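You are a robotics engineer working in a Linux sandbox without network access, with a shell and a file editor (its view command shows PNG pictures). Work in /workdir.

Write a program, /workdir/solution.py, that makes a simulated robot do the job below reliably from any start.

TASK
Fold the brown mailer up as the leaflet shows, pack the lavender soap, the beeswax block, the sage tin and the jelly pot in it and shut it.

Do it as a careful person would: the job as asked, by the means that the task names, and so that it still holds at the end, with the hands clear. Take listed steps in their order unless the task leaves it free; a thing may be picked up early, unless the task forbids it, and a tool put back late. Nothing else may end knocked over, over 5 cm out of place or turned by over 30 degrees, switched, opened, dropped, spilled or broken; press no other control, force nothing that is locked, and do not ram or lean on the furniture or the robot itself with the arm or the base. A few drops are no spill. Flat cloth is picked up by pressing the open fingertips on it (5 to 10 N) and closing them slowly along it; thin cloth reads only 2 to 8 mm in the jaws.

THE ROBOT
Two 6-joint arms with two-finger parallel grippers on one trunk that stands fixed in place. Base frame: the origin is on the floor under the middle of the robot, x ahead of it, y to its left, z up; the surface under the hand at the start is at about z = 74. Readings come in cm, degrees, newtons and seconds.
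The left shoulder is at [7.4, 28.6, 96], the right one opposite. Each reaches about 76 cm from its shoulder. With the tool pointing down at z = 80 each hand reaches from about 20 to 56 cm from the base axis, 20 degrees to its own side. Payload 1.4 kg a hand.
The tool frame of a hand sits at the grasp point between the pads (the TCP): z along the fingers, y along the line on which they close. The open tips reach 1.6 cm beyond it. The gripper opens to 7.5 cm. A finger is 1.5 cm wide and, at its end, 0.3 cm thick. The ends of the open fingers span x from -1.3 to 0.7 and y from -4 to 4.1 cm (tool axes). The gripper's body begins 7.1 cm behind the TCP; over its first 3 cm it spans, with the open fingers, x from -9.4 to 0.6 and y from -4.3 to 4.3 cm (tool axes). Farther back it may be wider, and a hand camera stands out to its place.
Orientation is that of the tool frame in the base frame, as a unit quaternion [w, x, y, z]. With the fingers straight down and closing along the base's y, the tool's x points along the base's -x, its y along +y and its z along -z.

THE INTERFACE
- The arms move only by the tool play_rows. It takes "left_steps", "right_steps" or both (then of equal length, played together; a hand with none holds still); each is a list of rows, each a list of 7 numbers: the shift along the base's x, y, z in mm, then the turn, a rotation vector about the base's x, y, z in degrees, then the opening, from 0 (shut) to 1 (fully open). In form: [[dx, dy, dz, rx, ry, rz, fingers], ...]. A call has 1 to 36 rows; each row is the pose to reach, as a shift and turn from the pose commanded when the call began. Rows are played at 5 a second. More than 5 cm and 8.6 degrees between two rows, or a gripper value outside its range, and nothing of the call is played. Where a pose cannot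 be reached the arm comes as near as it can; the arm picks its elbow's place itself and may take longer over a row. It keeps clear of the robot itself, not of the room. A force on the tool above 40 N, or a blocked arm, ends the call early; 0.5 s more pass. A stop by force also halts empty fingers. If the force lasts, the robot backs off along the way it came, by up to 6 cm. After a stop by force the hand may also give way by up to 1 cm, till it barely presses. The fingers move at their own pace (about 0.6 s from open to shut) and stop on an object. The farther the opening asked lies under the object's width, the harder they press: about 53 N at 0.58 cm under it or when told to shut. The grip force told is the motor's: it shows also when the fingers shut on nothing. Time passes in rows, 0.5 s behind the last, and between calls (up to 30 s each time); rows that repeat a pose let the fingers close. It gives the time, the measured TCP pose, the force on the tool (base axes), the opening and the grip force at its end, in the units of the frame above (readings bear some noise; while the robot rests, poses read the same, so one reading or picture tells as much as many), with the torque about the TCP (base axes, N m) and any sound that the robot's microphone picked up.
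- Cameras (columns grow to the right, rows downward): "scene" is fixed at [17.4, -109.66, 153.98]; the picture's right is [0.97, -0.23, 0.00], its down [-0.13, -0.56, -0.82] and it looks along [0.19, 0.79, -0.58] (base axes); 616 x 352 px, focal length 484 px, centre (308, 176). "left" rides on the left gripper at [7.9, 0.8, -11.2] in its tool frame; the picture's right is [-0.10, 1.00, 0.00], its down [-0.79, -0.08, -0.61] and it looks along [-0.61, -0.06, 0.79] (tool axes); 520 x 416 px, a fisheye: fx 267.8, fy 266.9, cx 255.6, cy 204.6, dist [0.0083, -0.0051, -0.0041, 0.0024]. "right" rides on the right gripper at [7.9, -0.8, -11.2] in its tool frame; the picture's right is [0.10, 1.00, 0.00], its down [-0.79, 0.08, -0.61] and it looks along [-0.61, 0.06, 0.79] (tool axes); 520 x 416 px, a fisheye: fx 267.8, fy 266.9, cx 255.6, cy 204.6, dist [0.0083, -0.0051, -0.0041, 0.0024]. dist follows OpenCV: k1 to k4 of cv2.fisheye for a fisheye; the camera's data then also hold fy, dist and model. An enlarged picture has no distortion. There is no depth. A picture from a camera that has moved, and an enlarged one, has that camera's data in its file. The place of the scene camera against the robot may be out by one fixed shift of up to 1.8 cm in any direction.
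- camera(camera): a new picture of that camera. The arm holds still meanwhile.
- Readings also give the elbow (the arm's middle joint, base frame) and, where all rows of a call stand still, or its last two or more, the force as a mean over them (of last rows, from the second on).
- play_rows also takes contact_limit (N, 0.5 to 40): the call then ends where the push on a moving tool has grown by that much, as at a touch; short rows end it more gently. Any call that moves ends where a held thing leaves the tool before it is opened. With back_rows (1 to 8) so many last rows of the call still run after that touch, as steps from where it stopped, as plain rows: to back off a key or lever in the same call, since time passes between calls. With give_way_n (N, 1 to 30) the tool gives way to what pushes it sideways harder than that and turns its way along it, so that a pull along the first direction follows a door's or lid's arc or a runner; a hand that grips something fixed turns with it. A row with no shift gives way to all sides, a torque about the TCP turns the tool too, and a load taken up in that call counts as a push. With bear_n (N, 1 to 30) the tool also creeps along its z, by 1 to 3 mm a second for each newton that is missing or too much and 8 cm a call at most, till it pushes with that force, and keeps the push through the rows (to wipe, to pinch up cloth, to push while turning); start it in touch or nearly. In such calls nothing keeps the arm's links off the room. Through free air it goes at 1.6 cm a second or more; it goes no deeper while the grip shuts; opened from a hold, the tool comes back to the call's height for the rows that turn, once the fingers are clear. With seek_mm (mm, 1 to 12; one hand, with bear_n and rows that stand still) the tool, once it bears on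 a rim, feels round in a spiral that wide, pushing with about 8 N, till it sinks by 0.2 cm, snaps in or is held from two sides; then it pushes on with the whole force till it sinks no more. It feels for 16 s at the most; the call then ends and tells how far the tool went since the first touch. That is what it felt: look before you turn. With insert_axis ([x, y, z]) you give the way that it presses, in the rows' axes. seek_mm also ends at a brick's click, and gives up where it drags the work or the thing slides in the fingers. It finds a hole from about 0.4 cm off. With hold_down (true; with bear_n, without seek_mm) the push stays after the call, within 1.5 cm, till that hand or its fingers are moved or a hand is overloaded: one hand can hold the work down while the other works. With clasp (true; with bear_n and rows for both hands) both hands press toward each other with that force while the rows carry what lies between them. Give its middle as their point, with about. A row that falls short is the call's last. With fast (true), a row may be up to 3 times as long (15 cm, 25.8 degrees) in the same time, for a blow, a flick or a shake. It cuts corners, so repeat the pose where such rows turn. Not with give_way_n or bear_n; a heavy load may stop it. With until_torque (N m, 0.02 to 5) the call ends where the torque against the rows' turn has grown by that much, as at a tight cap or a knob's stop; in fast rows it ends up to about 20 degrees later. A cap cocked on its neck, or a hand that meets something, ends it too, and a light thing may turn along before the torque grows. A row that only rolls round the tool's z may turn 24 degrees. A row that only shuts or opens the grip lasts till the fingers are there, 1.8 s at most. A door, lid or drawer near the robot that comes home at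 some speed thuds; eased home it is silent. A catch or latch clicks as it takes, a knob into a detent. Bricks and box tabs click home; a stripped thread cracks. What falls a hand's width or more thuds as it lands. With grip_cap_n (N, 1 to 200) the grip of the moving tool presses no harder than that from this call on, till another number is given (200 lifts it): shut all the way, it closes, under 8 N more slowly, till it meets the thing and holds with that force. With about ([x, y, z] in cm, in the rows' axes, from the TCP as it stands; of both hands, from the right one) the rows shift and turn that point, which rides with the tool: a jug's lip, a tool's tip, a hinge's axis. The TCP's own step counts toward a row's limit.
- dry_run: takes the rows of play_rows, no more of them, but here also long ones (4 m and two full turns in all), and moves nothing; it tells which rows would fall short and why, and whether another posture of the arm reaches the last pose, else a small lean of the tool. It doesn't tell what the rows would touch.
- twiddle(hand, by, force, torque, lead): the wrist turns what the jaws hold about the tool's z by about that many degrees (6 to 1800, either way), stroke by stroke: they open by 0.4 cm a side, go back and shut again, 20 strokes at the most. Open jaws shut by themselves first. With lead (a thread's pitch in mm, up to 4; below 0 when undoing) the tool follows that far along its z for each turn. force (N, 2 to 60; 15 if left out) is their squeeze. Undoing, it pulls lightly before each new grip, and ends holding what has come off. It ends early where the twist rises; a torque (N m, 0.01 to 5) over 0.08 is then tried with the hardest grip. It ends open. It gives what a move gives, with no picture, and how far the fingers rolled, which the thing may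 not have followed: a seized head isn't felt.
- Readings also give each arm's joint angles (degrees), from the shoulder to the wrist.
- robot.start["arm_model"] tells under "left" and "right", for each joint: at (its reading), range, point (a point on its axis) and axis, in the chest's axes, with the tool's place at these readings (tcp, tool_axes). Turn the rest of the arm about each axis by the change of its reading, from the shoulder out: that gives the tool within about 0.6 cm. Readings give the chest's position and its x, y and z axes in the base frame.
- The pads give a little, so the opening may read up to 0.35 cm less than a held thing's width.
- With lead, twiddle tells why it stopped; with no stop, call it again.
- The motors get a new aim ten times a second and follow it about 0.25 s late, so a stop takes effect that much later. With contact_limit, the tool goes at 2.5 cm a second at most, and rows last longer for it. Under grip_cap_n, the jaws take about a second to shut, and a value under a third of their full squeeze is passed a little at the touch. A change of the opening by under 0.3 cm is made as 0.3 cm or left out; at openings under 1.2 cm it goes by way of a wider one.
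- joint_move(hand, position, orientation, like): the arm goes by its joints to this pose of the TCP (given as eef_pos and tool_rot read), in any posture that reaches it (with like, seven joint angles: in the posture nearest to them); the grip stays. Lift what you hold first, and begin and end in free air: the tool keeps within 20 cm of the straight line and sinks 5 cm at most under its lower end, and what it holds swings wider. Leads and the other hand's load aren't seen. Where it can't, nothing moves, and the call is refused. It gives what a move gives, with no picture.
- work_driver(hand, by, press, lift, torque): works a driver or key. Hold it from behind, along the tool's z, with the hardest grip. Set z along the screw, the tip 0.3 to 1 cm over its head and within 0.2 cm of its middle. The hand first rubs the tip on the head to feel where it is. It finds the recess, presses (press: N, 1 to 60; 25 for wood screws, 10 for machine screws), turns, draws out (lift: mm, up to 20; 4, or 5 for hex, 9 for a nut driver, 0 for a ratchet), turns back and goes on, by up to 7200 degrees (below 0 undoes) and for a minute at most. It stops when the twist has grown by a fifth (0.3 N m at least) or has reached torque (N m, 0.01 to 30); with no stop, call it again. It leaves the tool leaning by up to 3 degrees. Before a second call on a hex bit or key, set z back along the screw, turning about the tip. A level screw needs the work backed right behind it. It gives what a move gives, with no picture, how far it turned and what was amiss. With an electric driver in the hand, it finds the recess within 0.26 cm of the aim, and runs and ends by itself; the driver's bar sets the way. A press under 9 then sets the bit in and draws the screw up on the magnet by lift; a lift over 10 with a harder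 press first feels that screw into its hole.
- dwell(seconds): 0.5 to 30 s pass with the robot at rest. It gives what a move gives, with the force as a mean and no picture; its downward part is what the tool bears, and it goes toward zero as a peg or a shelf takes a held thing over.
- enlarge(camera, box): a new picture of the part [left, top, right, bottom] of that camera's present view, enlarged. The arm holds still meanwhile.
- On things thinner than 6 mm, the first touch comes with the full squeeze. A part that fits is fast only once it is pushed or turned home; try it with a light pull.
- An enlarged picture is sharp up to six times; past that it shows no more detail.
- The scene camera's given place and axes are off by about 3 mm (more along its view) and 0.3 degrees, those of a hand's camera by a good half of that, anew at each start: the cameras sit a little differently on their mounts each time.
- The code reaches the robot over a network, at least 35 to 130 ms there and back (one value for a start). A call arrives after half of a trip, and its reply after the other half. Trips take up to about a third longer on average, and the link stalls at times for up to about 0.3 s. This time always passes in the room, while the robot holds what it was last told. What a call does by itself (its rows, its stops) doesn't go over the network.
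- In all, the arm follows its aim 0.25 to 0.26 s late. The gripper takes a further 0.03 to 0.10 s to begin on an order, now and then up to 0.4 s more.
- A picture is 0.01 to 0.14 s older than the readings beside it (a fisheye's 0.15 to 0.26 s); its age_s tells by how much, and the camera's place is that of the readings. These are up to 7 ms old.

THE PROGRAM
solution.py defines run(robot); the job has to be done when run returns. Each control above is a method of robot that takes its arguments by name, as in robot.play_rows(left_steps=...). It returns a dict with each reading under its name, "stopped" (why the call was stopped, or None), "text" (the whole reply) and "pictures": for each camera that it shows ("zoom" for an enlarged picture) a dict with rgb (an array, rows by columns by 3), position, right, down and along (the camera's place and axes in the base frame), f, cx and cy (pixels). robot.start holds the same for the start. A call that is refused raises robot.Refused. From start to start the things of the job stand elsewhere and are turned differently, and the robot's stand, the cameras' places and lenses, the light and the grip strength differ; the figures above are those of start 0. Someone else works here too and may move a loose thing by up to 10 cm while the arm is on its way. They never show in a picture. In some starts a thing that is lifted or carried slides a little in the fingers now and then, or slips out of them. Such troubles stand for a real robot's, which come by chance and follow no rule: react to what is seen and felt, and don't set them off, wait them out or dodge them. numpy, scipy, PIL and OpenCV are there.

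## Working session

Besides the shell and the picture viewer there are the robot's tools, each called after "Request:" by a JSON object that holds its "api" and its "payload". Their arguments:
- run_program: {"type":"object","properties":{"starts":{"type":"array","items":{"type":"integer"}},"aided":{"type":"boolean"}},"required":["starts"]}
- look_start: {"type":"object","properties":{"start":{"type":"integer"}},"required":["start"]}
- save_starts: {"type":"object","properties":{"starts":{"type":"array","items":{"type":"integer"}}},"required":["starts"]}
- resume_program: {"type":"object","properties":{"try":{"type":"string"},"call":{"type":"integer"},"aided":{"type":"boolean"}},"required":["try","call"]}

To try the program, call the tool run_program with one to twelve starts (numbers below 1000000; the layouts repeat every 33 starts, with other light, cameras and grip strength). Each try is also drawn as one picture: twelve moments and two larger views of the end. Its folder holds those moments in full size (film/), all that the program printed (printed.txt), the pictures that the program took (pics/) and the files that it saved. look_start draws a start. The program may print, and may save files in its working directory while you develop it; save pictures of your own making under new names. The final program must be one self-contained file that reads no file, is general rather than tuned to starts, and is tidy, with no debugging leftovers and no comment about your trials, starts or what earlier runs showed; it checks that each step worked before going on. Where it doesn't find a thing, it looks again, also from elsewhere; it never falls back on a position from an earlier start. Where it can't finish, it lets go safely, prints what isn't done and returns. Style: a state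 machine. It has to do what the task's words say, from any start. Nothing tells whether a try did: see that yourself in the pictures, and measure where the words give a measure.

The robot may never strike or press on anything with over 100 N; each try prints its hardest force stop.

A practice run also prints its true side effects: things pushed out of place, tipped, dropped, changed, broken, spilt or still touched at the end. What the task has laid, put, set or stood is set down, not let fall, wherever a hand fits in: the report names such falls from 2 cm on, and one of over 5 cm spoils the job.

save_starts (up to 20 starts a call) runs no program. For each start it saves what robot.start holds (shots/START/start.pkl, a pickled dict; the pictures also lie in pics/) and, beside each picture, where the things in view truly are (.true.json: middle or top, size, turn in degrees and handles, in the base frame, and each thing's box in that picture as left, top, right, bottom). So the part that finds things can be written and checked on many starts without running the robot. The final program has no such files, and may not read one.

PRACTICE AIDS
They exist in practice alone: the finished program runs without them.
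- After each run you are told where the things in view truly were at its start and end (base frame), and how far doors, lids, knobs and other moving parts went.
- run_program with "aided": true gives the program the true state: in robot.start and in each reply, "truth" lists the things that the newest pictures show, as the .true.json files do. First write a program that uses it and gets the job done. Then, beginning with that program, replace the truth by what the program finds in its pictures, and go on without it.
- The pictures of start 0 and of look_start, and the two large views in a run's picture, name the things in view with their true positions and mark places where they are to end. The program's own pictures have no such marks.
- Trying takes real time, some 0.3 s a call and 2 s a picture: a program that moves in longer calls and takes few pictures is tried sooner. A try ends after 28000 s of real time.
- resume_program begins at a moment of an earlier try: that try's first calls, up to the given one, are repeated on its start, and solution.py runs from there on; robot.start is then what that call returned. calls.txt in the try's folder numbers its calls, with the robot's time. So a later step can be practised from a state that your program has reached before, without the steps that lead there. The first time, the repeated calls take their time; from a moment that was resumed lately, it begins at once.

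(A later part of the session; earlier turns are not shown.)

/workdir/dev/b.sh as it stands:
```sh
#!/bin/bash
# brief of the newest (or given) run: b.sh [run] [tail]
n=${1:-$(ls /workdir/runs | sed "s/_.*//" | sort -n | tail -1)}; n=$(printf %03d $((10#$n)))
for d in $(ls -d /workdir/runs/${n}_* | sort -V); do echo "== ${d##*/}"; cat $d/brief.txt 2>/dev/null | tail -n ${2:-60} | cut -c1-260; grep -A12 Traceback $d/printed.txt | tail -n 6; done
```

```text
truly, at the start (base frame, cm): brown mailer middle [35.2, 4.5, 74.1], turned -119.0 degrees; lavender soap middle [59.9, -21.7, 75.2], turned 106.0 degrees; brown mailer inside top [35.6, 4.3, 74.3], turned -119.0 degrees; beeswax block middle [53.8, 28.5, 75.0], turned 67.0 degrees; sage tin middle [23.4, 25.3, 75.2], turned 151.0 degrees; jelly pot middle [25.3, -32.3, 75.9], turned -128.0 degrees; brown mailer left front ear middle [33.0, 19.6, 74.1], turned to -0.0 degrees (shut 90.0, open 0.0); brown mailer right outer wall middle [29.0, -7.0, 74.1], turned to 0.0 degrees (shut 90.0, open 0.0); brown mailer right wall top middle [27.3, -10.0, 74.1], turned to 0.0 degrees (shut 90.0, open 0.0); brown mailer left outer wall middle [41.4, 15.9, 74.1], turned to 0.0 degrees (shut 90.0, open 0.0); brown mailer right back ear middle [37.4, -10.7, 74.1], turned to 0.0 degrees (shut 90.0, open 0.0); brown mailer right inner wall middle [25.7, -13.0, 74.1], turned to 0.0 degrees (shut 90.0, open 0.0); brown mailer left wall top middle [43.1, 19.0, 74.1], turned to 0.0 degrees (shut 90.0, open 0.0); brown mailer left inner wall middle [44.7, 22.0, 74.1], turned to 0.0 degrees (shut 90.0, open 0.0); brown mailer front wall middle [27.1, 8.9, 74.1], turned to 0.0 degrees (shut 90.0, open 0.0); brown mailer right front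 ear middle [21.3, -1.9, 74.1], turned to -0.0 degrees (shut 90.0, open 0.0)
truly, at the end (base frame, cm): brown mailer middle [35.2, 4.4, 74.2], turned -119.0 degrees; lavender soap middle [59.9, -21.7, 75.2], turned 106.0 degrees; brown mailer inside top [35.5, 4.3, 74.3], turned -119.0 degrees; beeswax block middle [53.8, 28.5, 75.0], turned 67.0 degrees; sage tin middle [23.4, 25.3, 75.2], turned 151.0 degrees; jelly pot middle [25.3, -32.3, 75.9], turned -128.0 degrees; brown mailer right outer wall middle [29.0, -7.0, 74.2], turned to 0.0 degrees (shut 90.0, open 0.0); brown mailer front wall middle [27.0, 8.9, 74.2], turned to 0.0 degrees (shut 90.0, open 0.0); brown mailer left front ear middle [33.0, 19.6, 74.2], turned to 0.0 degrees (shut 90.0, open 0.0); brown mailer right wall top middle [27.3, -10.0, 74.2], turned to -0.0 degrees (shut 90.0, open 0.0); brown mailer right back ear middle [37.4, -10.7, 74.2], turned to 0.0 degrees (shut 90.0, open 0.0); brown mailer left outer wall middle [41.4, 15.9, 74.2], turned to 0.0 degrees (shut 90.0, open 0.0); brown mailer right inner wall middle [25.7, -13.1, 74.2], turned to -0.0 degrees (shut 90.0, open 0.0); brown mailer right front ear middle [21.3, -1.9, 74.2], turned to 0.0 degrees (shut 90.0, open 0.0); brown mailer back wall middle [43.4, 0.0, 74.2], turned to -0.0 degrees (shut 90.0, open 0.0); brown mailer left wall top middle [43.1, 18.9, 74.2], turned to -0.0 degrees (shut 90.0, open 0.0)
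truly, parts that move: brown mailer left front ear turns from 90 (shut) to 0 (open) degrees: -0 at the start, -0 to -0 on the way, 0 at the end; brown mailer right outer wall turns from 90 (shut) to 0 (open) degrees: 0 at the start, 0 to 0 on the way, 0 at the end; brown mailer right wall top turns from 90 (shut) to 0 (open) degrees: 0 at the start, 0 to 0 on the way, -0 at the end; brown mailer left outer wall turns from 90 (shut) to 0 (open) degrees: 0 at the start, 0 to 0 on the way, 0 at the end; brown mailer right back ear turns from 90 (shut) to 0 (open) degrees: 0 at the start, 0 to 0 on the way, 0 at the end; brown mailer right inner wall turns from 90 (shut) to 0 (open) degrees: 0 at the start, 0 to 0 on the way, -0 at the end; brown mailer left wall top turns from 90 (shut) to 0 (open) degrees: 0 at the start, 0 to 0 on the way, -0 at the end; brown mailer left inner wall turns from 90 (shut) to 0 (open) degrees: 0 at the start, 0 to 0 on the way, -0 at the end
back_wall: the right hand finds no place to hold the mailer
back_wall: the right hand finds no place to hold the mailer

start 11: the program ran to its end; ended at 179 s after 89 calls; force stops 0; side effects: none; picture: runs/089_start11/film.png
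truly, at the start (base frame, cm): brown mailer middle [44.4, 5.7, 74.1], turned -55.0 degrees; lavender soap middle [58.8, -24.7, 75.2], turned 170.0 degrees; brown mailer inside top [44.7, 5.9, 74.3], turned -55.0 degrees; beeswax block middle [42.5, 31.4, 75.0], turned -110.0 degrees; sage tin middle [32.6, 31.6, 75.2], turned 131.0 degrees; jelly pot middle [50.2, -31.7, 75.9], turned -18.0 degrees; brown mailer left outer wall middle [36.9, 16.3, 74.1], turned to 0.0 degrees (shut 90.0, open 0.0); brown mailer left wall top middle [34.9, 19.2, 74.1], turned to 0.0 degrees (shut 90.0, open 0.0); brown mailer left inner wall middle [32.9, 22.0, 74.1], turned to 0.0 degrees (shut 90.0, open 0.0); brown mailer left front ear middle [29.8, 10.4, 74.1], turned to -0.0 degrees (shut 90.0, open 0.0); brown mailer left back ear middle [44.8, 21.0, 74.1], turned to 0.0 degrees (shut 90.0, open 0.0); brown mailer front wall middle [36.8, 0.4, 74.1], turned to 0.0 degrees (shut 90.0, open 0.0); brown mailer back wall middle [52.0, 11.0, 74.1], turned to -0.0 degrees (shut 90.0, open 0.0); brown mailer left lid wing middle [53.2, 25.4, 74.1], turned to 0.0 degrees (shut 90.0, open 0.0); brown mailer lid middle [59.4, 16.3, 74.1], turned to -0.0 degrees (shut 90.0, open 0.0); brown mailer right outer wall middle [51.8, -4.9, 74.1], turned to 0.0 degrees (shut 90.0, open 0.0)
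truly, at the end (base frame, cm): brown mailer middle [44.4, 5.7, 74.1], turned -55.0 degrees; lavender soap middle [58.8, -24.7, 75.2], turned 170.0 degrees; brown mailer inside top [44.7, 5.9, 74.3], turned -55.0 degrees; beeswax block middle [41.8, 45.0, 75.0], turned -158.0 degrees; sage tin middle [32.6, 31.6, 75.2], turned 131.0 degrees; jelly pot middle [50.2, -31.7, 75.9], turned -18.0 degrees; brown mailer front wall middle [36.8, 0.4, 74.2], turned to 0.0 degrees (shut 90.0, open 0.0); brown mailer right front ear middle [43.9, -9.6, 74.2], turned to 0.0 degrees (shut 90.0, open 0.0); brown mailer left front ear middle [29.8, 10.4, 74.2], turned to 0.0 degrees (shut 90.0, open 0.0); brown mailer left inner wall middle [32.9, 22.0, 74.1], turned to 0.0 degrees (shut 90.0, open 0.0); brown mailer right outer wall middle [51.8, -4.9, 74.2], turned to 0.0 degrees (shut 90.0, open 0.0); brown mailer left outer wall middle [36.9, 16.3, 74.2], turned to 0.0 degrees (shut 90.0, open 0.0); brown mailer left wall top middle [34.9, 19.2, 74.2], turned to -0.0 degrees (shut 90.0, open 0.0); brown mailer back wall middle [52.0, 11.0, 74.1], turned to -0.0 degrees (shut 90.0, open 0.0); brown mailer right wall top middle [53.8, -7.8, 74.2], turned to -0.0 degrees (shut 90.0, open 0.0); brown mailer left back ear middle [44.9, 20.9, 74.9], turned to 16.3 degrees (shut 90.0, open 0.0)
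truly, parts that move: brown mailer left outer wall turns from 90 (shut) to 0 (open) degrees: 0 at the start, 0 to 0 on the way, 0 at the end; brown mailer left wall top turns from 90 (shut) to 0 (open) degrees: 0 at the start, 0 to 0 on the way, -0 at the end; brown mailer left inner wall turns from 90 (shut) to 0 (open) degrees: 0 at the start, 0 to 0 on the way, 0 at the end; brown mailer left front ear turns from 90 (shut) to 0 (open) degrees: -0 at the start, -0 to -0 on the way, 0 at the end; brown mailer left back ear turns from 90 (shut) to 0 (open) degrees: 0 at the start, 0 to 20.8 on the way, 16.3 at the end; brown mailer front wall turns from 90 (shut) to 0 (open) degrees: 0 at the start, 0 to 0 on the way, 0 at the end; brown mailer back wall turns from 90 (shut) to 0 (open) degrees: -0 at the start, -0 to -0 on the way, -0 at the end; brown mailer left lid wing turns from 90 (shut) to 0 (open) degrees: 0 at the start, 0 to 0 on the way, 0 at the end
back_wall: the right hand finds no place to hold the mailer
back_wall: the right hand finds no place to hold the mailer

start 12: the program ran to its end; ended at 160 s after 85 calls; force stops 0; side effects: none; picture: runs/089_start12/film.png
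truly, at the start (base frame, cm): brown mailer middle [28.2, -0.6, 74.1], turned -64.0 degrees; lavender soap middle [50.8, -15.1, 75.2], turned 63.0 degrees; brown mailer inside top [28.6, -0.4, 74.3], turned -64.0 degrees; beeswax block middle [47.5, 32.8, 75.0], turned 177.0 degrees; sage tin middle [26.4, 39.2, 75.2], turned -132.0 degrees; jelly pot middle [20.7, -23.6, 75.9], turned -99.0 degrees; brown mailer left back ear middle [31.0, 14.5, 74.1], turned to 0.0 degrees (shut 90.0, open 0.0); brown mailer left lid wing middle [39.9, 17.5, 74.1], turned to 0.0 degrees (shut 90.0, open 0.0); brown mailer left wall top middle [20.9, 14.2, 74.1], turned to 0.0 degrees (shut 90.0, open 0.0); brown mailer left inner wall middle [19.3, 17.3, 74.1], turned to 0.0 degrees (shut 90.0, open 0.0); brown mailer left outer wall middle [22.4, 11.1, 74.1], turned to 0.0 degrees (shut 90.0, open 0.0); brown mailer right front ear middle [25.4, -15.6, 74.1], turned to -0.0 degrees (shut 90.0, open 0.0); brown mailer front wall middle [19.9, -4.7, 74.1], turned to 0.0 degrees (shut 90.0, open 0.0); brown mailer right outer wall middle [34.0, -12.2, 74.1], turned to 0.0 degrees (shut 90.0, open 0.0); brown mailer lid middle [44.7, 7.6, 74.1], turned to -0.0 degrees (shut 90.0, open 0.0); brown mailer back wall middle [36.5, 3.6, 74.1], turned to -0.0 degrees (shut 90.0, open 0.0)
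truly, at the end (base frame, cm): brown mailer middle [28.1, -0.4, 74.1], turned -64.0 degrees; lavender soap middle [45.2, -35.6, 75.2], turned -10.0 degrees; brown mailer inside top [28.5, -0.3, 74.3], turned -64.0 degrees; beeswax block middle [47.5, 32.8, 75.0], turned 177.0 degrees; sage tin middle [26.4, 39.2, 75.2], turned -132.0 degrees; jelly pot middle [20.7, -23.6, 75.9], turned -99.0 degrees; brown mailer left back ear middle [30.9, 14.6, 74.2], turned to 0.0 degrees (shut 90.0, open 0.0); brown mailer back wall middle [36.5, 3.7, 74.2], turned to 0.0 degrees (shut 90.0, open 0.0); brown mailer left outer wall middle [22.3, 11.2, 74.2], turned to 0.0 degrees (shut 90.0, open 0.0); brown mailer right front ear middle [25.4, -15.5, 74.2], turned to 0.0 degrees (shut 90.0, open 0.0); brown mailer front wall middle [19.8, -4.6, 74.2], turned to 0.0 degrees (shut 90.0, open 0.0); brown mailer left lid wing middle [39.8, 17.7, 74.2], turned to 0.0 degrees (shut 90.0, open 0.0); brown mailer right outer wall middle [33.9, -12.1, 74.2], turned to 0.0 degrees (shut 90.0, open 0.0); brown mailer left wall top middle [20.8, 14.3, 74.2], turned to -0.0 degrees (shut 90.0, open 0.0); brown mailer right wall top middle [35.5, -15.2, 74.2], turned to 0.0 degrees (shut 90.0, open 0.0); brown mailer lid middle [44.7, 7.8, 74.2], turned to -0.0 degrees (shut 90.0, open 0.0)
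truly, parts that move: brown mailer left back ear turns from 90 (shut) to 0 (open) degrees: 0 at the start, 0 to 0 on the way, 0 at the end; brown mailer left lid wing turns from 90 (shut) to 0 (open) degrees: 0 at the start, 0 to 0 on the way, 0 at the end; brown mailer left wall top turns from 90 (shut) to 0 (open) degrees: 0 at the start, 0 to 0 on the way, -0 at the end; brown mailer left inner wall turns from 90 (shut) to 0 (open) degrees: 0 at the start, 0 to 0 on the way, -0 at the end; brown mailer left outer wall turns from 90 (shut) to 0 (open) degrees: 0 at the start, 0 to 0 on the way, 0 at the end; brown mailer right front ear turns from 90 (shut) to 0 (open) degrees: -0 at the start, -0 to -0 on the way, 0 at the end; brown mailer front wall turns from 90 (shut) to 0 (open) degrees: 0 at the start, 0 to 0 on the way, 0 at the end; brown mailer right outer wall turns from 90 (shut) to 0 (open) degrees: 0 at the start, 0 to 0 on the way, 0 at the end
back_wall: the left hand finds no place to hold the mailer
back_wall: the left hand finds no place to hold the mailer

start 13: the program ran to its end; ended at 265 s after 164 calls; force stops 1, the hardest at 40 N; side effects: none; picture: runs/089_start13/film.png
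truly, at the start (base frame, cm): brown mailer middle [35.6, -8.7, 74.1], turned -106.0 degrees; lavender soap middle [57.1, -30.9, 75.2], turned -87.0 degrees; brown mailer inside top [36.0, -8.8, 74.3], turned -106.0 degrees; beeswax block middle [40.1, 28.6, 75.0], turned 69.0 degrees; sage tin middle [30.0, 24.7, 75.2], turned 97.0 degrees; jelly pot middle [51.2, -38.6, 75.9], turned 95.0 degrees; brown mailer left front ear middle [30.3, 5.6, 74.1], turned to -0.0 degrees (shut 90.0, open 0.0); brown mailer left wall top middle [40.3, 7.1, 74.1], turned to 0.0 degrees (shut 90.0, open 0.0); brown mailer left outer wall middle [39.3, 3.8, 74.1], turned to 0.0 degrees (shut 90.0, open 0.0); brown mailer left inner wall middle [41.3, 10.4, 74.1], turned to 0.0 degrees (shut 90.0, open 0.0); brown mailer front wall middle [26.7, -6.1, 74.1], turned to 0.0 degrees (shut 90.0, open 0.0); brown mailer left back ear middle [47.9, 0.4, 74.1], turned to 0.0 degrees (shut 90.0, open 0.0); brown mailer back wall middle [44.6, -11.3, 74.1], turned to -0.0 degrees (shut 90.0, open 0.0); brown mailer right front ear middle [23.4, -17.8, 74.1], turned to -0.0 degrees (shut 90.0, open 0.0); brown mailer left lid wing middle [56.6, -3.4, 74.1], turned to 0.0 degrees (shut 90.0, open 0.0); brown mailer right inner wall middle [30.0, -27.8, 74.1], turned to 0.0 degrees (shut 90.0, open 0.0)
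truly, at the end (base frame, cm): brown mailer middle [35.6, -8.7, 74.1], turned -107.0 degrees; lavender soap middle [59.6, -39.6, 75.2], turned -11.0 degrees; brown mailer inside top [36.0, -8.8, 74.3], turned -107.0 degrees; beeswax block middle [44.7, 35.4, 75.0], turned 8.0 degrees; sage tin middle [36.0, 38.5, 75.2], turned 113.0 degrees; jelly pot middle [44.3, -47.9, 75.9], turned 38.0 degrees; brown mailer right outer wall middle [31.9, -21.2, 74.2], turned to 0.0 degrees (shut 90.0, open 0.0); brown mailer left front ear middle [30.3, 5.6, 74.2], turned to 0.0 degrees (shut 90.0, open 0.0); brown mailer right wall top middle [30.9, -24.5, 74.2], turned to -0.0 degrees (shut 90.0, open 0.0); brown mailer left outer wall middle [39.3, 3.7, 74.2], turned to 0.0 degrees (shut 90.0, open 0.0); brown mailer right back ear middle [40.9, -23.1, 74.2], turned to 0.0 degrees (shut 90.0, open 0.0); brown mailer front wall middle [26.7, -6.1, 74.2], turned to 0.0 degrees (shut 90.0, open 0.0); brown mailer right front ear middle [23.4, -17.8, 74.2], turned to 0.0 degrees (shut 90.0, open 0.0); brown mailer left wall top middle [40.3, 7.1, 74.2], turned to -0.0 degrees (shut 90.0, open 0.0); brown mailer right inner wall middle [30.0, -27.8, 74.2], turned to -0.0 degrees (shut 90.0, open 0.0); brown mailer back wall middle [44.6, -11.4, 74.2], turned to 0.0 degrees (shut 90.0, open 0.0)
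truly, parts that move: brown mailer left front ear turns from 90 (shut) to 0 (open) degrees: -0 at the start, -0 to -0 on the way, 0 at the end; brown mailer left wall top turns from 90 (shut) to 0 (open) degrees: 0 at the start, 0 to 0 on the way, -0 at the end; brown mailer left outer wall turns from 90 (shut) to 0 (open) degrees: 0 at the start, 0 to 0 on the way, 0 at the end; brown mailer left inner wall turns from 90 (shut) to 0 (open) degrees: 0 at the start, 0 to 0 on the way, -0 at the end; brown mailer front wall turns from 90 (shut) to 0 (open) degrees: 0 at the start, 0 to 0 on the way, 0 at the end; brown mailer left back ear turns from 90 (shut) to 0 (open) degrees: 0 at the start, 0 to 23.5 on the way, 14.9 at the end; brown mailer back wall turns from 90 (shut) to 0 (open) degrees: -0 at the start, -0 to -0 on the way, 0 at the end; brown mailer right front ear turns from 90 (shut) to 0 (open) degrees: -0 at the start, -0 to -0 on the way, 0 at the end
back_wall: the right hand finds no place to hold the mailer
back_wall: the right hand finds no place to hold the mailer

start 17: the program ran to its end; ended at 310 s after 162 calls; force stops 0; side effects: none; picture: runs/089_start17/film.png
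truly, at the start (base frame, cm): brown mailer middle [43.4, -4.5, 74.1], turned -92.0 degrees; lavender soap middle [63.2, -26.3, 75.2], turned 121.0 degrees; brown mailer inside top [43.8, -4.5, 74.3], turned -92.0 degrees; beeswax block middle [51.2, 26.7, 75.0], turned 124.0 degrees; sage tin middle [33.2, 26.6, 75.2], turned -26.0 degrees; jelly pot middle [35.7, -35.0, 75.9], turned 10.0 degrees; brown mailer right front ear middle [33.8, -16.4, 74.1], turned to -0.0 degrees (shut 90.0, open 0.0); brown mailer right outer wall middle [42.9, -17.5, 74.1], turned to 0.0 degrees (shut 90.0, open 0.0); brown mailer right wall top middle [42.8, -21.0, 74.1], turned to 0.0 degrees (shut 90.0, open 0.0); brown mailer right inner wall middle [42.7, -24.4, 74.1], turned to 0.0 degrees (shut 90.0, open 0.0); brown mailer left front ear middle [34.7, 8.0, 74.1], turned to -0.0 degrees (shut 90.0, open 0.0); brown mailer front wall middle [34.1, -4.2, 74.1], turned to 0.0 degrees (shut 90.0, open 0.0); brown mailer left wall top middle [44.0, 12.0, 74.1], turned to 0.0 degrees (shut 90.0, open 0.0); brown mailer left outer wall middle [43.9, 8.5, 74.1], turned to 0.0 degrees (shut 90.0, open 0.0); brown mailer right back ear middle [52.1, -17.1, 74.1], turned to 0.0 degrees (shut 90.0, open 0.0); brown mailer left inner wall middle [44.1, 15.4, 74.1], turned to 0.0 degrees (shut 90.0, open 0.0)
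truly, at the end (base frame, cm): brown mailer middle [43.4, -4.5, 74.1], turned -92.0 degrees; lavender soap middle [42.5, -42.0, 75.2], turned 160.0 degrees; brown mailer inside top [43.8, -4.5, 74.3], turned -92.0 degrees; beeswax block middle [50.8, 29.1, 75.0], turned 143.0 degrees; sage tin middle [41.1, 35.7, 75.2], turned -1.0 degrees; jelly pot middle [35.7, -35.0, 75.9], turned 10.0 degrees; brown mailer right front ear middle [33.8, -16.4, 74.2], turned to 0.0 degrees (shut 90.0, open 0.0); brown mailer front wall middle [34.1, -4.2, 74.2], turned to 0.0 degrees (shut 90.0, open 0.0); brown mailer right outer wall middle [42.9, -17.5, 74.2], turned to 0.0 degrees (shut 90.0, open 0.0); brown mailer right wall top middle [42.8, -21.0, 74.2], turned to -0.0 degrees (shut 90.0, open 0.0); brown mailer right inner wall middle [42.7, -24.4, 74.2], turned to -0.0 degrees (shut 90.0, open 0.0); brown mailer right back ear middle [52.1, -17.1, 74.2], turned to 0.0 degrees (shut 90.0, open 0.0); brown mailer back wall middle [52.7, -4.9, 74.2], turned to 0.0 degrees (shut 90.0, open 0.0); brown mailer left front ear middle [34.7, 8.0, 74.2], turned to 0.0 degrees (shut 90.0, open 0.0); brown mailer left outer wall middle [43.9, 8.5, 74.2], turned to 0.0 degrees (shut 90.0, open 0.0); brown mailer left back ear middle [53.0, 7.3, 74.8], turned to 14.6 degrees (shut 90.0, open 0.0)
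truly, parts that move: brown mailer right front ear turns from 90 (shut) to 0 (open) degrees: -0 at the start, -0 to -0 on the way, 0 at the end; brown mailer right outer wall turns from 90 (shut) to 0 (open) degrees: 0 at the start, 0 to 0 on the way, 0 at the end; brown mailer right wall top turns from 90 (shut) to 0 (open) degrees: 0 at the start, 0 to 0 on the way, -0 at the end; brown mailer right inner wall turns from 90 (shut) to 0 (open) degrees: 0 at the start, 0 to 0 on the way, -0 at the end; brown mailer left front ear turns from 90 (shut) to 0 (open) degrees: -0 at the start, -0 to -0 on the way, 0 at the end; brown mailer front wall turns from 90 (shut) to 0 (open) degrees: 0 at the start, 0 to 0 on the way, 0 at the end; brown mailer left wall top turns from 90 (shut) to 0 (open) degrees: 0 at the start, 0 to 0 on the way, -0 at the end; brown mailer left outer wall turns from 90 (shut) to 0 (open) degrees: 0 at the start, 0 to 0 on the way, 0 at the end
clear: the left hand did not get to [50.4 32.9 78.4]
clear: the beeswax block is not in the fingers
back_wall: the right hand finds no place to hold the mailer
back_wall: the right hand finds no place to hold the mailer

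start 21: the program ran to its end; ended at 245 s after 138 calls; force stops 0; side effects: none; picture: runs/089_start21/film.png
truly, at the start (base frame, cm): brown mailer middle [45.7, -14.9, 74.1], turned -117.0 degrees; lavender soap middle [50.7, -41.8, 75.2], turned 169.0 degrees; brown mailer inside top [46.1, -15.1, 74.3], turned -117.0 degrees; beeswax block middle [52.4, 15.4, 75.0], turned 147.0 degrees; sage tin middle [56.3, 24.7, 75.2], turned 17.0 degrees; jelly pot middle [40.0, -42.9, 75.9], turned -82.0 degrees; brown mailer right inner wall middle [36.6, -32.6, 74.1], turned to 0.0 degrees (shut 90.0, open 0.0); brown mailer right wall top middle [38.1, -29.5, 74.1], turned to 0.0 degrees (shut 90.0, open 0.0); brown mailer right outer wall middle [39.7, -26.4, 74.1], turned to 0.0 degrees (shut 90.0, open 0.0); brown mailer right front ear middle [31.9, -21.6, 74.1], turned to -0.0 degrees (shut 90.0, open 0.0); brown mailer right back ear middle [48.2, -30.0, 74.1], turned to 0.0 degrees (shut 90.0, open 0.0)
truly, at the end (base frame, cm): brown mailer middle [45.6, -14.8, 74.1], turned -117.0 degrees; lavender soap middle [53.3, -53.9, 75.2], turned 151.0 degrees; brown mailer inside top [46.0, -15.0, 74.3], turned -117.0 degrees; sage tin middle [56.3, 24.7, 75.2], turned 17.0 degrees; jelly pot middle [44.5, -50.6, 75.9], turned -50.0 degrees; brown mailer right outer wall middle [39.7, -26.4, 74.2], turned to 0.0 degrees (shut 90.0, open 0.0); brown mailer right front ear middle [31.8, -21.5, 74.2], turned to 0.0 degrees (shut 90.0, open 0.0); brown mailer right wall top middle [38.1, -29.5, 74.2], turned to -0.0 degrees (shut 90.0, open 0.0); brown mailer front wall middle [37.4, -10.6, 74.2], turned to 0.0 degrees (shut 90.0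, open 0.0); brown mailer right back ear middle [48.2, -29.8, 74.9], turned to 16.9 degrees (shut 90.0, open 0.0); brown mailer right inner wall middle [36.5, -32.5, 74.2], turned to -0.0 degrees (shut 90.0, open 0.0); brown mailer back wall middle [53.9, -19.1, 74.1], turned to 0.0 degrees (shut 90.0, open 0.0); brown mailer left front ear middle [43.1, 0.3, 74.2], turned to 0.0 degrees (shut 90.0, open 0.0); brown mailer right lid wing middle [57.0, -33.1, 74.2], turned to 0.0 degrees (shut 90.0, open 0.0); brown mailer left outer wall middle [51.6, -3.3, 74.2], turned to 0.0 degrees (shut 90.0, open 0.0); brown mailer lid middle [62.0, -23.3, 74.2], turned to 0.0 degrees (shut 90.0, open 0.0)
truly, parts that move: brown mailer right inner wall turns from 90 (shut) to 0 (open) degrees: 0 at the start, 0 to 0 on the way, -0 at the end; brown mailer right wall top turns from 90 (shut) to 0 (open) degrees: 0 at the start, 0 to 0 on the way, -0 at the end; brown mailer right outer wall turns from 90 (shut) to 0 (open) degrees: 0 at the start, 0 to 0 on the way, 0 at the end; brown mailer right front ear turns from 90 (shut) to 0 (open) degrees: -0 at the start, -0 to -0 on the way, 0 at the end; brown mailer right back ear turns from 90 (shut) to 0 (open) degrees: 0 at the start, 0 to 22.2 on the way, 16.9 at the end; brown mailer left front ear turns from 90 (shut) to 0 (open) degrees: -0 at the start, -0 to -0 on the way, 0 at the end; brown mailer front wall turns from 90 (shut) to 0 (open) degrees: 0 at the start, 0 to 0 on the way, 0 at the end; brown mailer left outer wall turns from 90 (shut) to 0 (open) degrees: 0 at the start, 0 to 0 on the way, 0 at the end
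back_wall: the left hand finds no place to hold the mailer
back_wall: the left hand finds no place to hold the mailer

start 23: the program ran to its end; ended at 224 s after 128 calls; force stops 0; side effects: none; picture: runs/089_start23/film.png
truly, at the start (base frame, cm): brown mailer middle [35.3, -15.4, 74.1], turned -112.0 degrees; lavender soap middle [25.7, -41.4, 75.2], turned 22.0 degrees; brown mailer inside top [35.7, -15.5, 74.3], turned -112.0 degrees; beeswax block middle [39.9, 25.6, 75.0], turned -90.0 degrees; sage tin middle [29.8, 12.2, 75.2], turned -129.0 degrees; jelly pot middle [44.0, -43.4, 75.9], turned -57.0 degrees; brown mailer left front ear middle [31.5, -0.6, 74.1], turned to -0.0 degrees (shut 90.0, open 0.0); brown mailer right wall top middle [29.0, -30.6, 74.1], turned to 0.0 degrees (shut 90.0, open 0.0); brown mailer right outer wall middle [30.3, -27.4, 74.1], turned to 0.0 degrees (shut 90.0, open 0.0); brown mailer right inner wall middle [27.7, -33.8, 74.1], turned to 0.0 degrees (shut 90.0, open 0.0); brown mailer right front ear middle [22.1, -23.2, 74.1], turned to -0.0 degrees (shut 90.0, open 0.0); brown mailer front wall middle [26.7, -11.8, 74.1], turned to 0.0 degrees (shut 90.0, open 0.0); brown mailer right back ear middle [39.1, -30.2, 74.1], turned to 0.0 degrees (shut 90.0, open 0.0); brown mailer left outer wall middle [40.2, -3.4, 74.1], turned to 0.0 degrees (shut 90.0, open 0.0); brown mailer left wall top middle [41.6, -0.1, 74.1], turned to 0.0 degrees (shut 90.0, open 0.0); brown mailer left inner wall middle [42.9, 3.0, 74.1], turned to 0.0 degrees (shut 90.0, open 0.0)
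truly, at the end (base frame, cm): brown mailer middle [35.3, -15.4, 74.2], turned -112.0 degrees; lavender soap middle [25.7, -41.4, 75.2], turned 22.0 degrees; brown mailer inside top [35.7, -15.5, 74.3], turned -112.0 degrees; beeswax block middle [44.1, 32.3, 75.0], turned 5.0 degrees; sage tin middle [35.6, 38.4, 75.2], turned 53.0 degrees; jelly pot middle [42.0, -53.5, 75.9], turned -136.0 degrees; brown mailer right outer wall middle [30.3, -27.4, 74.2], turned to 0.0 degrees (shut 90.0, open 0.0); brown mailer right front ear middle [22.1, -23.2, 74.1], turned to 0.0 degrees (shut 90.0, open 0.0); brown mailer front wall middle [26.7, -11.8, 74.1], turned to 0.0 degrees (shut 90.0, open 0.0); brown mailer right wall top middle [29.0, -30.6, 74.2], turned to -0.0 degrees (shut 90.0, open 0.0); brown mailer right back ear middle [39.2, -30.0, 75.1], turned to 21.3 degrees (shut 90.0, open 0.0); brown mailer right inner wall middle [27.7, -33.8, 74.2], turned to -0.0 degrees (shut 90.0, open 0.0); brown mailer back wall middle [43.9, -18.9, 74.2], turned to -0.0 degrees (shut 90.0, open 0.0); brown mailer left front ear middle [31.5, -0.6, 74.2], turned to 0.0 degrees (shut 90.0, open 0.0); brown mailer left outer wall middle [40.2, -3.4, 74.2], turned to 0.0 degrees (shut 90.0, open 0.0); brown mailer right lid wing middle [48.2, -32.7, 74.2], turned to 0.0 degrees (shut 90.0, open 0.0)
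truly, parts that move: brown mailer left front ear turns from 90 (shut) to 0 (open) degrees: -0 at the start, -0 to -0 on the way, 0 at the end; brown mailer right wall top turns from 90 (shut) to 0 (open) degrees: 0 at the start, 0 to 0 on the way, -0 at the end; brown mailer right outer wall turns from 90 (shut) to 0 (open) degrees: 0 at the start, 0 to 0 on the way, 0 at the end; brown mailer right inner wall turns from 90 (shut) to 0 (open) degrees: 0 at the start, 0 to 0 on the way, -0 at the end; brown mailer right front ear turns from 90 (shut) to 0 (open) degrees: -0 at the start, -0 to -0 on the way, 0 at the end; brown mailer front wall turns from 90 (shut) to 0 (open) degrees: 0 at the start, 0 to 0 on the way, 0 at the end; brown mailer right back ear turns from 90 (shut) to 0 (open) degrees: 0 at the start, 0 to 28.3 on the way, 21.3 at the end; brown mailer left outer wall turns from 90 (shut) to 0 (open) degrees: 0 at the start, 0 to 0 on the way, 0 at the end
back_wall: the left hand finds no place to hold the mailer
back_wall: the left hand finds no place to hold the mailer
```

```bash
cd /workdir/dev; ./b.sh 089 2>/dev/null | grep -E "start|!!" | cut -c1-220 | head -24; cat src/i_hands.py | sed -n 1,175p
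```

```text
== 089_start1
#41 back_wall pry:r !! #41 NoR the left hand finds no place to hold the mailer @ hold<prepare<pry | 
#52 back_wall pry:r !! #52 NoR the left hand finds no place to hold the mailer @ hold<prepare<pry | 
#62 back_wall pry:r !! #62 NoR the left hand finds no place to hold the mailer @ hold<prepare<pry | 
== 089_start3
#86 back_wall pry:r !! #86 NoR the left hand finds no place to hold the mailer @ hold<prepare<pry | 
#96 back_wall pry:r !! #96 NoR the left hand finds no place to hold the mailer @ hold<prepare<pry | 
#106 back_wall pry:r !! #106 NoR the left hand finds no place to hold the mailer @ hold<prepare<pry | 
== 089_start5
#84 back_wall pry:r !! #84 NoR the left hand finds no place to hold the mailer @ hold<prepare<pry | 
#95 back_wall pry:r !! #95 NoR the left hand finds no place to hold the mailer @ hold<prepare<pry | 
#106 back_wall pry:r !! #106 NoR the left hand finds no place to hold the mailer @ hold<prepare<pry | 
== 089_start10
#35 back_wall pry:l !! #35 NoR the right hand finds no place to hold the mailer @ hold<prepare<pry | 
#45 back_wall pry:l !! #45 NoR the right hand finds no place to hold the mailer @ hold<prepare<pry | 
#55 back_wall pry:l !! #55 NoR the right hand finds no place to hold the mailer @ hold<prepare<pry | 
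== 089_start11
#67 back_wall pry:l !! #67 NoR the right hand finds no place to hold the mailer @ hold<prepare<pry | 
#78 back_wall pry:l !! #78 NoR the right hand finds no place to hold the mailer @ hold<prepare<pry | 
#89 back_wall pry:l !! #89 NoR the right hand finds no place to hold the mailer @ hold<prepare<pry | 
== 089_start12
#65 back_wall pry:r !! #65 NoR the left hand finds no place to hold the mailer @ hold<prepare<pry | 
#75 back_wall pry:r !! #75 NoR the left hand finds no place to hold the mailer @ hold<prepare<pry | 
#85 back_wall pry:r !! #85 NoR the left hand finds no place to hold the mailer @ hold<prepare<pry | 


# ---------------------------------------------------------------- holding, pushing and pinching card

SUFFIX = {'left': 'L', 'right': 'R'}
WALLS = ('front', 'back')
MOMENT = dict(front=31, back=31, lid=28, tuck=22, frontear=9, backear=9, wing=17, outer=20)
ELASTIC, KEPT = 14.0, 0.66
UPRIGHT = ATTITUDES[ATTITUDES[:, 2, 2] < -0.7]
SIDELONG = {side: np.array([hand(0 * Z, slanting(ahead, -lean * SIGN[side]), heading(back))[:3, :3]
                            for ahead in range(-20, 51, 10) for lean in (57, 62) for back in (160, 180, 200)]) for side in SIDES}
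FLOOR_HALF, RIM = np.array([6.15, 9.83]), 6.6
FLOOR_SPOTS = [(u, v, CARD) for u in (-2.5, 0, 2.5) for v in (-6, -3, 0, 3, 6)]


def crease_of(angles, name):
    T = panel_poses(angles)[name]
    return apply(T, PANELS[name][1]), T[:3, :3] @ PANELS[name][2]


def spot_on(angles, panel, spot, sense=1):
    """A point on a panel's outer face, and the direction of the push that folds it; with sense -1 the inner face."""
    T = panel_poses(angles)[panel]
    return apply(T, [*spot, CARD * (sense < 0)]), sense * T[:3, 2]


def lever(angles, crease, point, towards):
    origin, axis = crease_of(angles, crease)
    return np.cross(point - origin, towards) @ axis


def tipping(spots, force, way):
    """For each spot that is held down with this force: a cost that grows as a push comes near to tipping or turning the mailer."""
    point, push = apply(way.T, TIP * Z), way.push
    load = force + 1.0 - push[2]
    centre = (force * spots[:, :2] - push[2] * point[:2] + push[:2] * (point[2] - 0.6 * spots[:, 2:])) / load
    turning = np.abs(np.cross(point - spots, push * (1, 1, 0))[:, 2]) / (5 * load)
    margin = (FLOOR_HALF - np.abs(centre)) / np.clip(FLOOR_HALF - np.abs(spots[:, :2]), 0.1, 3.5)
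    return penalty(margin.min(axis=1)) * (point[2] > 2) + turning ** 2


def wall_of(side):
    """The panels that make up a finished side wall."""
    return [name + SUFFIX[side] for name in ('outer', 'top', 'inner', 'frontear', 'backear')]


def pinching(spots, directions):
    """Poses (flat blank's frame) that pinch the card at these spots, the fingers pointing in these directions."""
    return np.array([hand(np.r_[spot, CARD / 2] + TIP * heading(a), heading(a), heading(a + b))
                     for spot in spots for a in directions for b in (90, -90)])


def stages(first, last, step):
    return np.linspace(first, last, 2 + int(abs(last - first) / step))


def rest_of(most):
    """The angle to which a crease springs back after it was held for a while at this one."""
    return KEPT * max(most - ELASTIC, 0)


class Touch:
    """A spot on a panel for one hand's shut fingertips to push, and the spots where the other hand may hold the mailer.
    A sidelong finger comes in from the side, under the lid's wing."""

    def __init__(self, side, panel, spot, holds, sidelong=False):
        self.side, self.panel, self.spot, self.holds, self.sidelong = side, panel, spot, holds, sidelong
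        self.attitudes = SIDELONG[side] if sidelong else ATTITUDES
        self.spare = ('wing' + SUFFIX[side], 'lid', 'backear' + SUFFIX[side]) if sidelong else ()
        self.sense = 1

    def at(self, angles):
        return spot_on(angles, self.panel, self.spot, self.sense)

    def entry(self, T):
        return shifted(T, (0, (17.5 - abs(self.spot[1])) * SIGN[self.side], 0.6)) if self.sidelong else drawn_back(T, 4.0)


class Hands(Lookout):
    """One hand holds the mailer down while the other pushes or turns a panel. Poses are in the mailer's frame."""

    def __init__(self, robot):
        super().__init__(robot)
        self.holder, self.locked, self.working = None, set(), []
        self.most, self.attempts = dict.fromkeys(NAMES, 0.0), dict.fromkeys(NAMES, 0)

    def approach(self, course):
        if course.cost >= AWKWARD:
            raise NoRoom(f'the {course.side} hand finds no room')
        self.belief.nudged(0.15, 0.5)
        self.arrive(course.side, course.ways[0])
        self.working = [name for name, angle in self.belief.angles.items()
                        if any(abs(station.folds.get(name, angle) - angle) > 12 for station in course.stations)]

    def free_first(self):
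        return sorted(SIDES, key=lambda side: side == self.holder)

    def side_spots(self, side, height=RIM):
        """Where the mailer can be held at one side: at this height of the finished wall, or on its flap while that lies flat."""
        if side in self.locked:
            return [(u, 9.5 * SIGN[side], height) for u in (-3, -1.5, 0, 1.5, 3)]
        flat = self.belief.angles['outer' + SUFFIX[side]] < 8
        return [(u, v * SIGN[side], CARD) for u in (-3, -1.5, 0, 1.2) for v in (13, 14.3)] if flat else FLOOR_SPOTS

    def plan_hold(self, course, spots, force):
        """How the other hand can press on one of these spots, or pinch a wall there, clear of a course; no stations if it does so already."""
        side, pinch = OTHER[course.side], CARD < spots[0][2] < RIM
        surroundings = dict(others=self.swept(course), cloud=self.wake(course))

        def holding(poses):
            places = poses[:, :3, 3] + TIP * poses[:, :3, 2]
            on_floor = (np.abs(places[:, :2]) < FLOOR_HALF).all(axis=1) & (not pinch)
            unsteady = np.where(on_floor, np.max([tipping(places, force, way) for way in course.ways], axis=0), (places[:, 0] / (4 + places[:, 2])) ** 2)
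            return Station(poses, 3.0 * pinch, -force * Z, spare=wall_of(side) * pinch, dislike=unsteady + (3 - 2 * pinch) * (1 + poses[:, 2, 2]))

        if self.holder == side and cdist([self.tip(side)], spots).min() < 2.2:
            cost = self.awkwardness(side, holding(self.meant(side)[None]), **surroundings)[0]
            if cost < 1.4:
                return Course(side, [], [], cost)
        if pinch:
            down = holding(np.array([hand(spot, leaning(0, ahead), back * X) for spot in spots for ahead in range(0, 45, 7) for back in (-1, 1)]))
        else:
            down = holding(np.vstack([touching(np.array(spot), -Z, UPRIGHT) for spot in spots]))
        return self.plan_rigid(side, [down, Station(shifted(down.poses, (3 + down.grip / 2) * Z), down.grip)], **surroundings)

    def touch_down(self, side, T):
        """Lowers the shut fingertips from just above a pose till they rest on the card."""
        self.go({side: shifted(T, 0.7 * Z)}, speed=1.0)
        self.settle([side], 0.15, 2)
        self.go({side: [shifted(T, -0.4 * Z), Way(shifted(T, -0.2 * Z), None, -4 * Z)]}, speed=0.7)

    def bear_down(self, side, force):
        if not self.go({side: Way(self.here(side), None, -force * Z)}):
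            raise Trouble(f'the {side} hand cannot bear down on the mailer')
        self.holder = side
        self.busy.add(side)
        self.check_hold()

    def hold(self, course, force, lying=True):
        """Presses the mailer on the table; lying tells whether it lies flat there already."""
        side = course.side
        if course.cost >= AWKWARD:
            raise NoRoom(f'the {side} hand finds no place to hold the mailer')
        if course.stations:
            down, above = course.ways
            self.let_go()
            (self.arrive if lying else self.bring)(side, above)
            if down.grip:
                self.go({side: down.T}, speed=1.2)
                self.settle([side], 0.2, 2)
                self.grip(side, 0)
            else:
                self.touch_down(side, down.T)
                if lying:
                    self.felt(side, TABLE + apply(down.T, TIP * Z)[2] - np.abs(down.T[2, :2]) @ (0.6, 0.3))
            self.bear_down(side, force)

    def check_hold(self):
        side = self.holder
        if side and self.meant(side)[2, 3] - self.here(side)[2, 3] > 1.5:
            raise Trouble(f'the {side} hand slid off the mailer')

    def let_go(self):
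        if self.holder:
            side, self.holder = self.holder, None
            self.busy.discard(side)
            T, pinch = self.here(side), self.arms[side].width > 0.4
            if pinch:
                self.go({side: T})
                self.grip(side, 3.0)
            self.go({side: [T, shifted(T, (3 + 2 * pinch) * Z)]}, speed=1.2)
            self.belief.loosen([wall for wall in WALLS if self.belief.angles[wall] > 50], 2.5)

    def choose(self, options, force):
        """Of several (planner of a course, spots to hold), the course and the hold that both hands can do best."""
```

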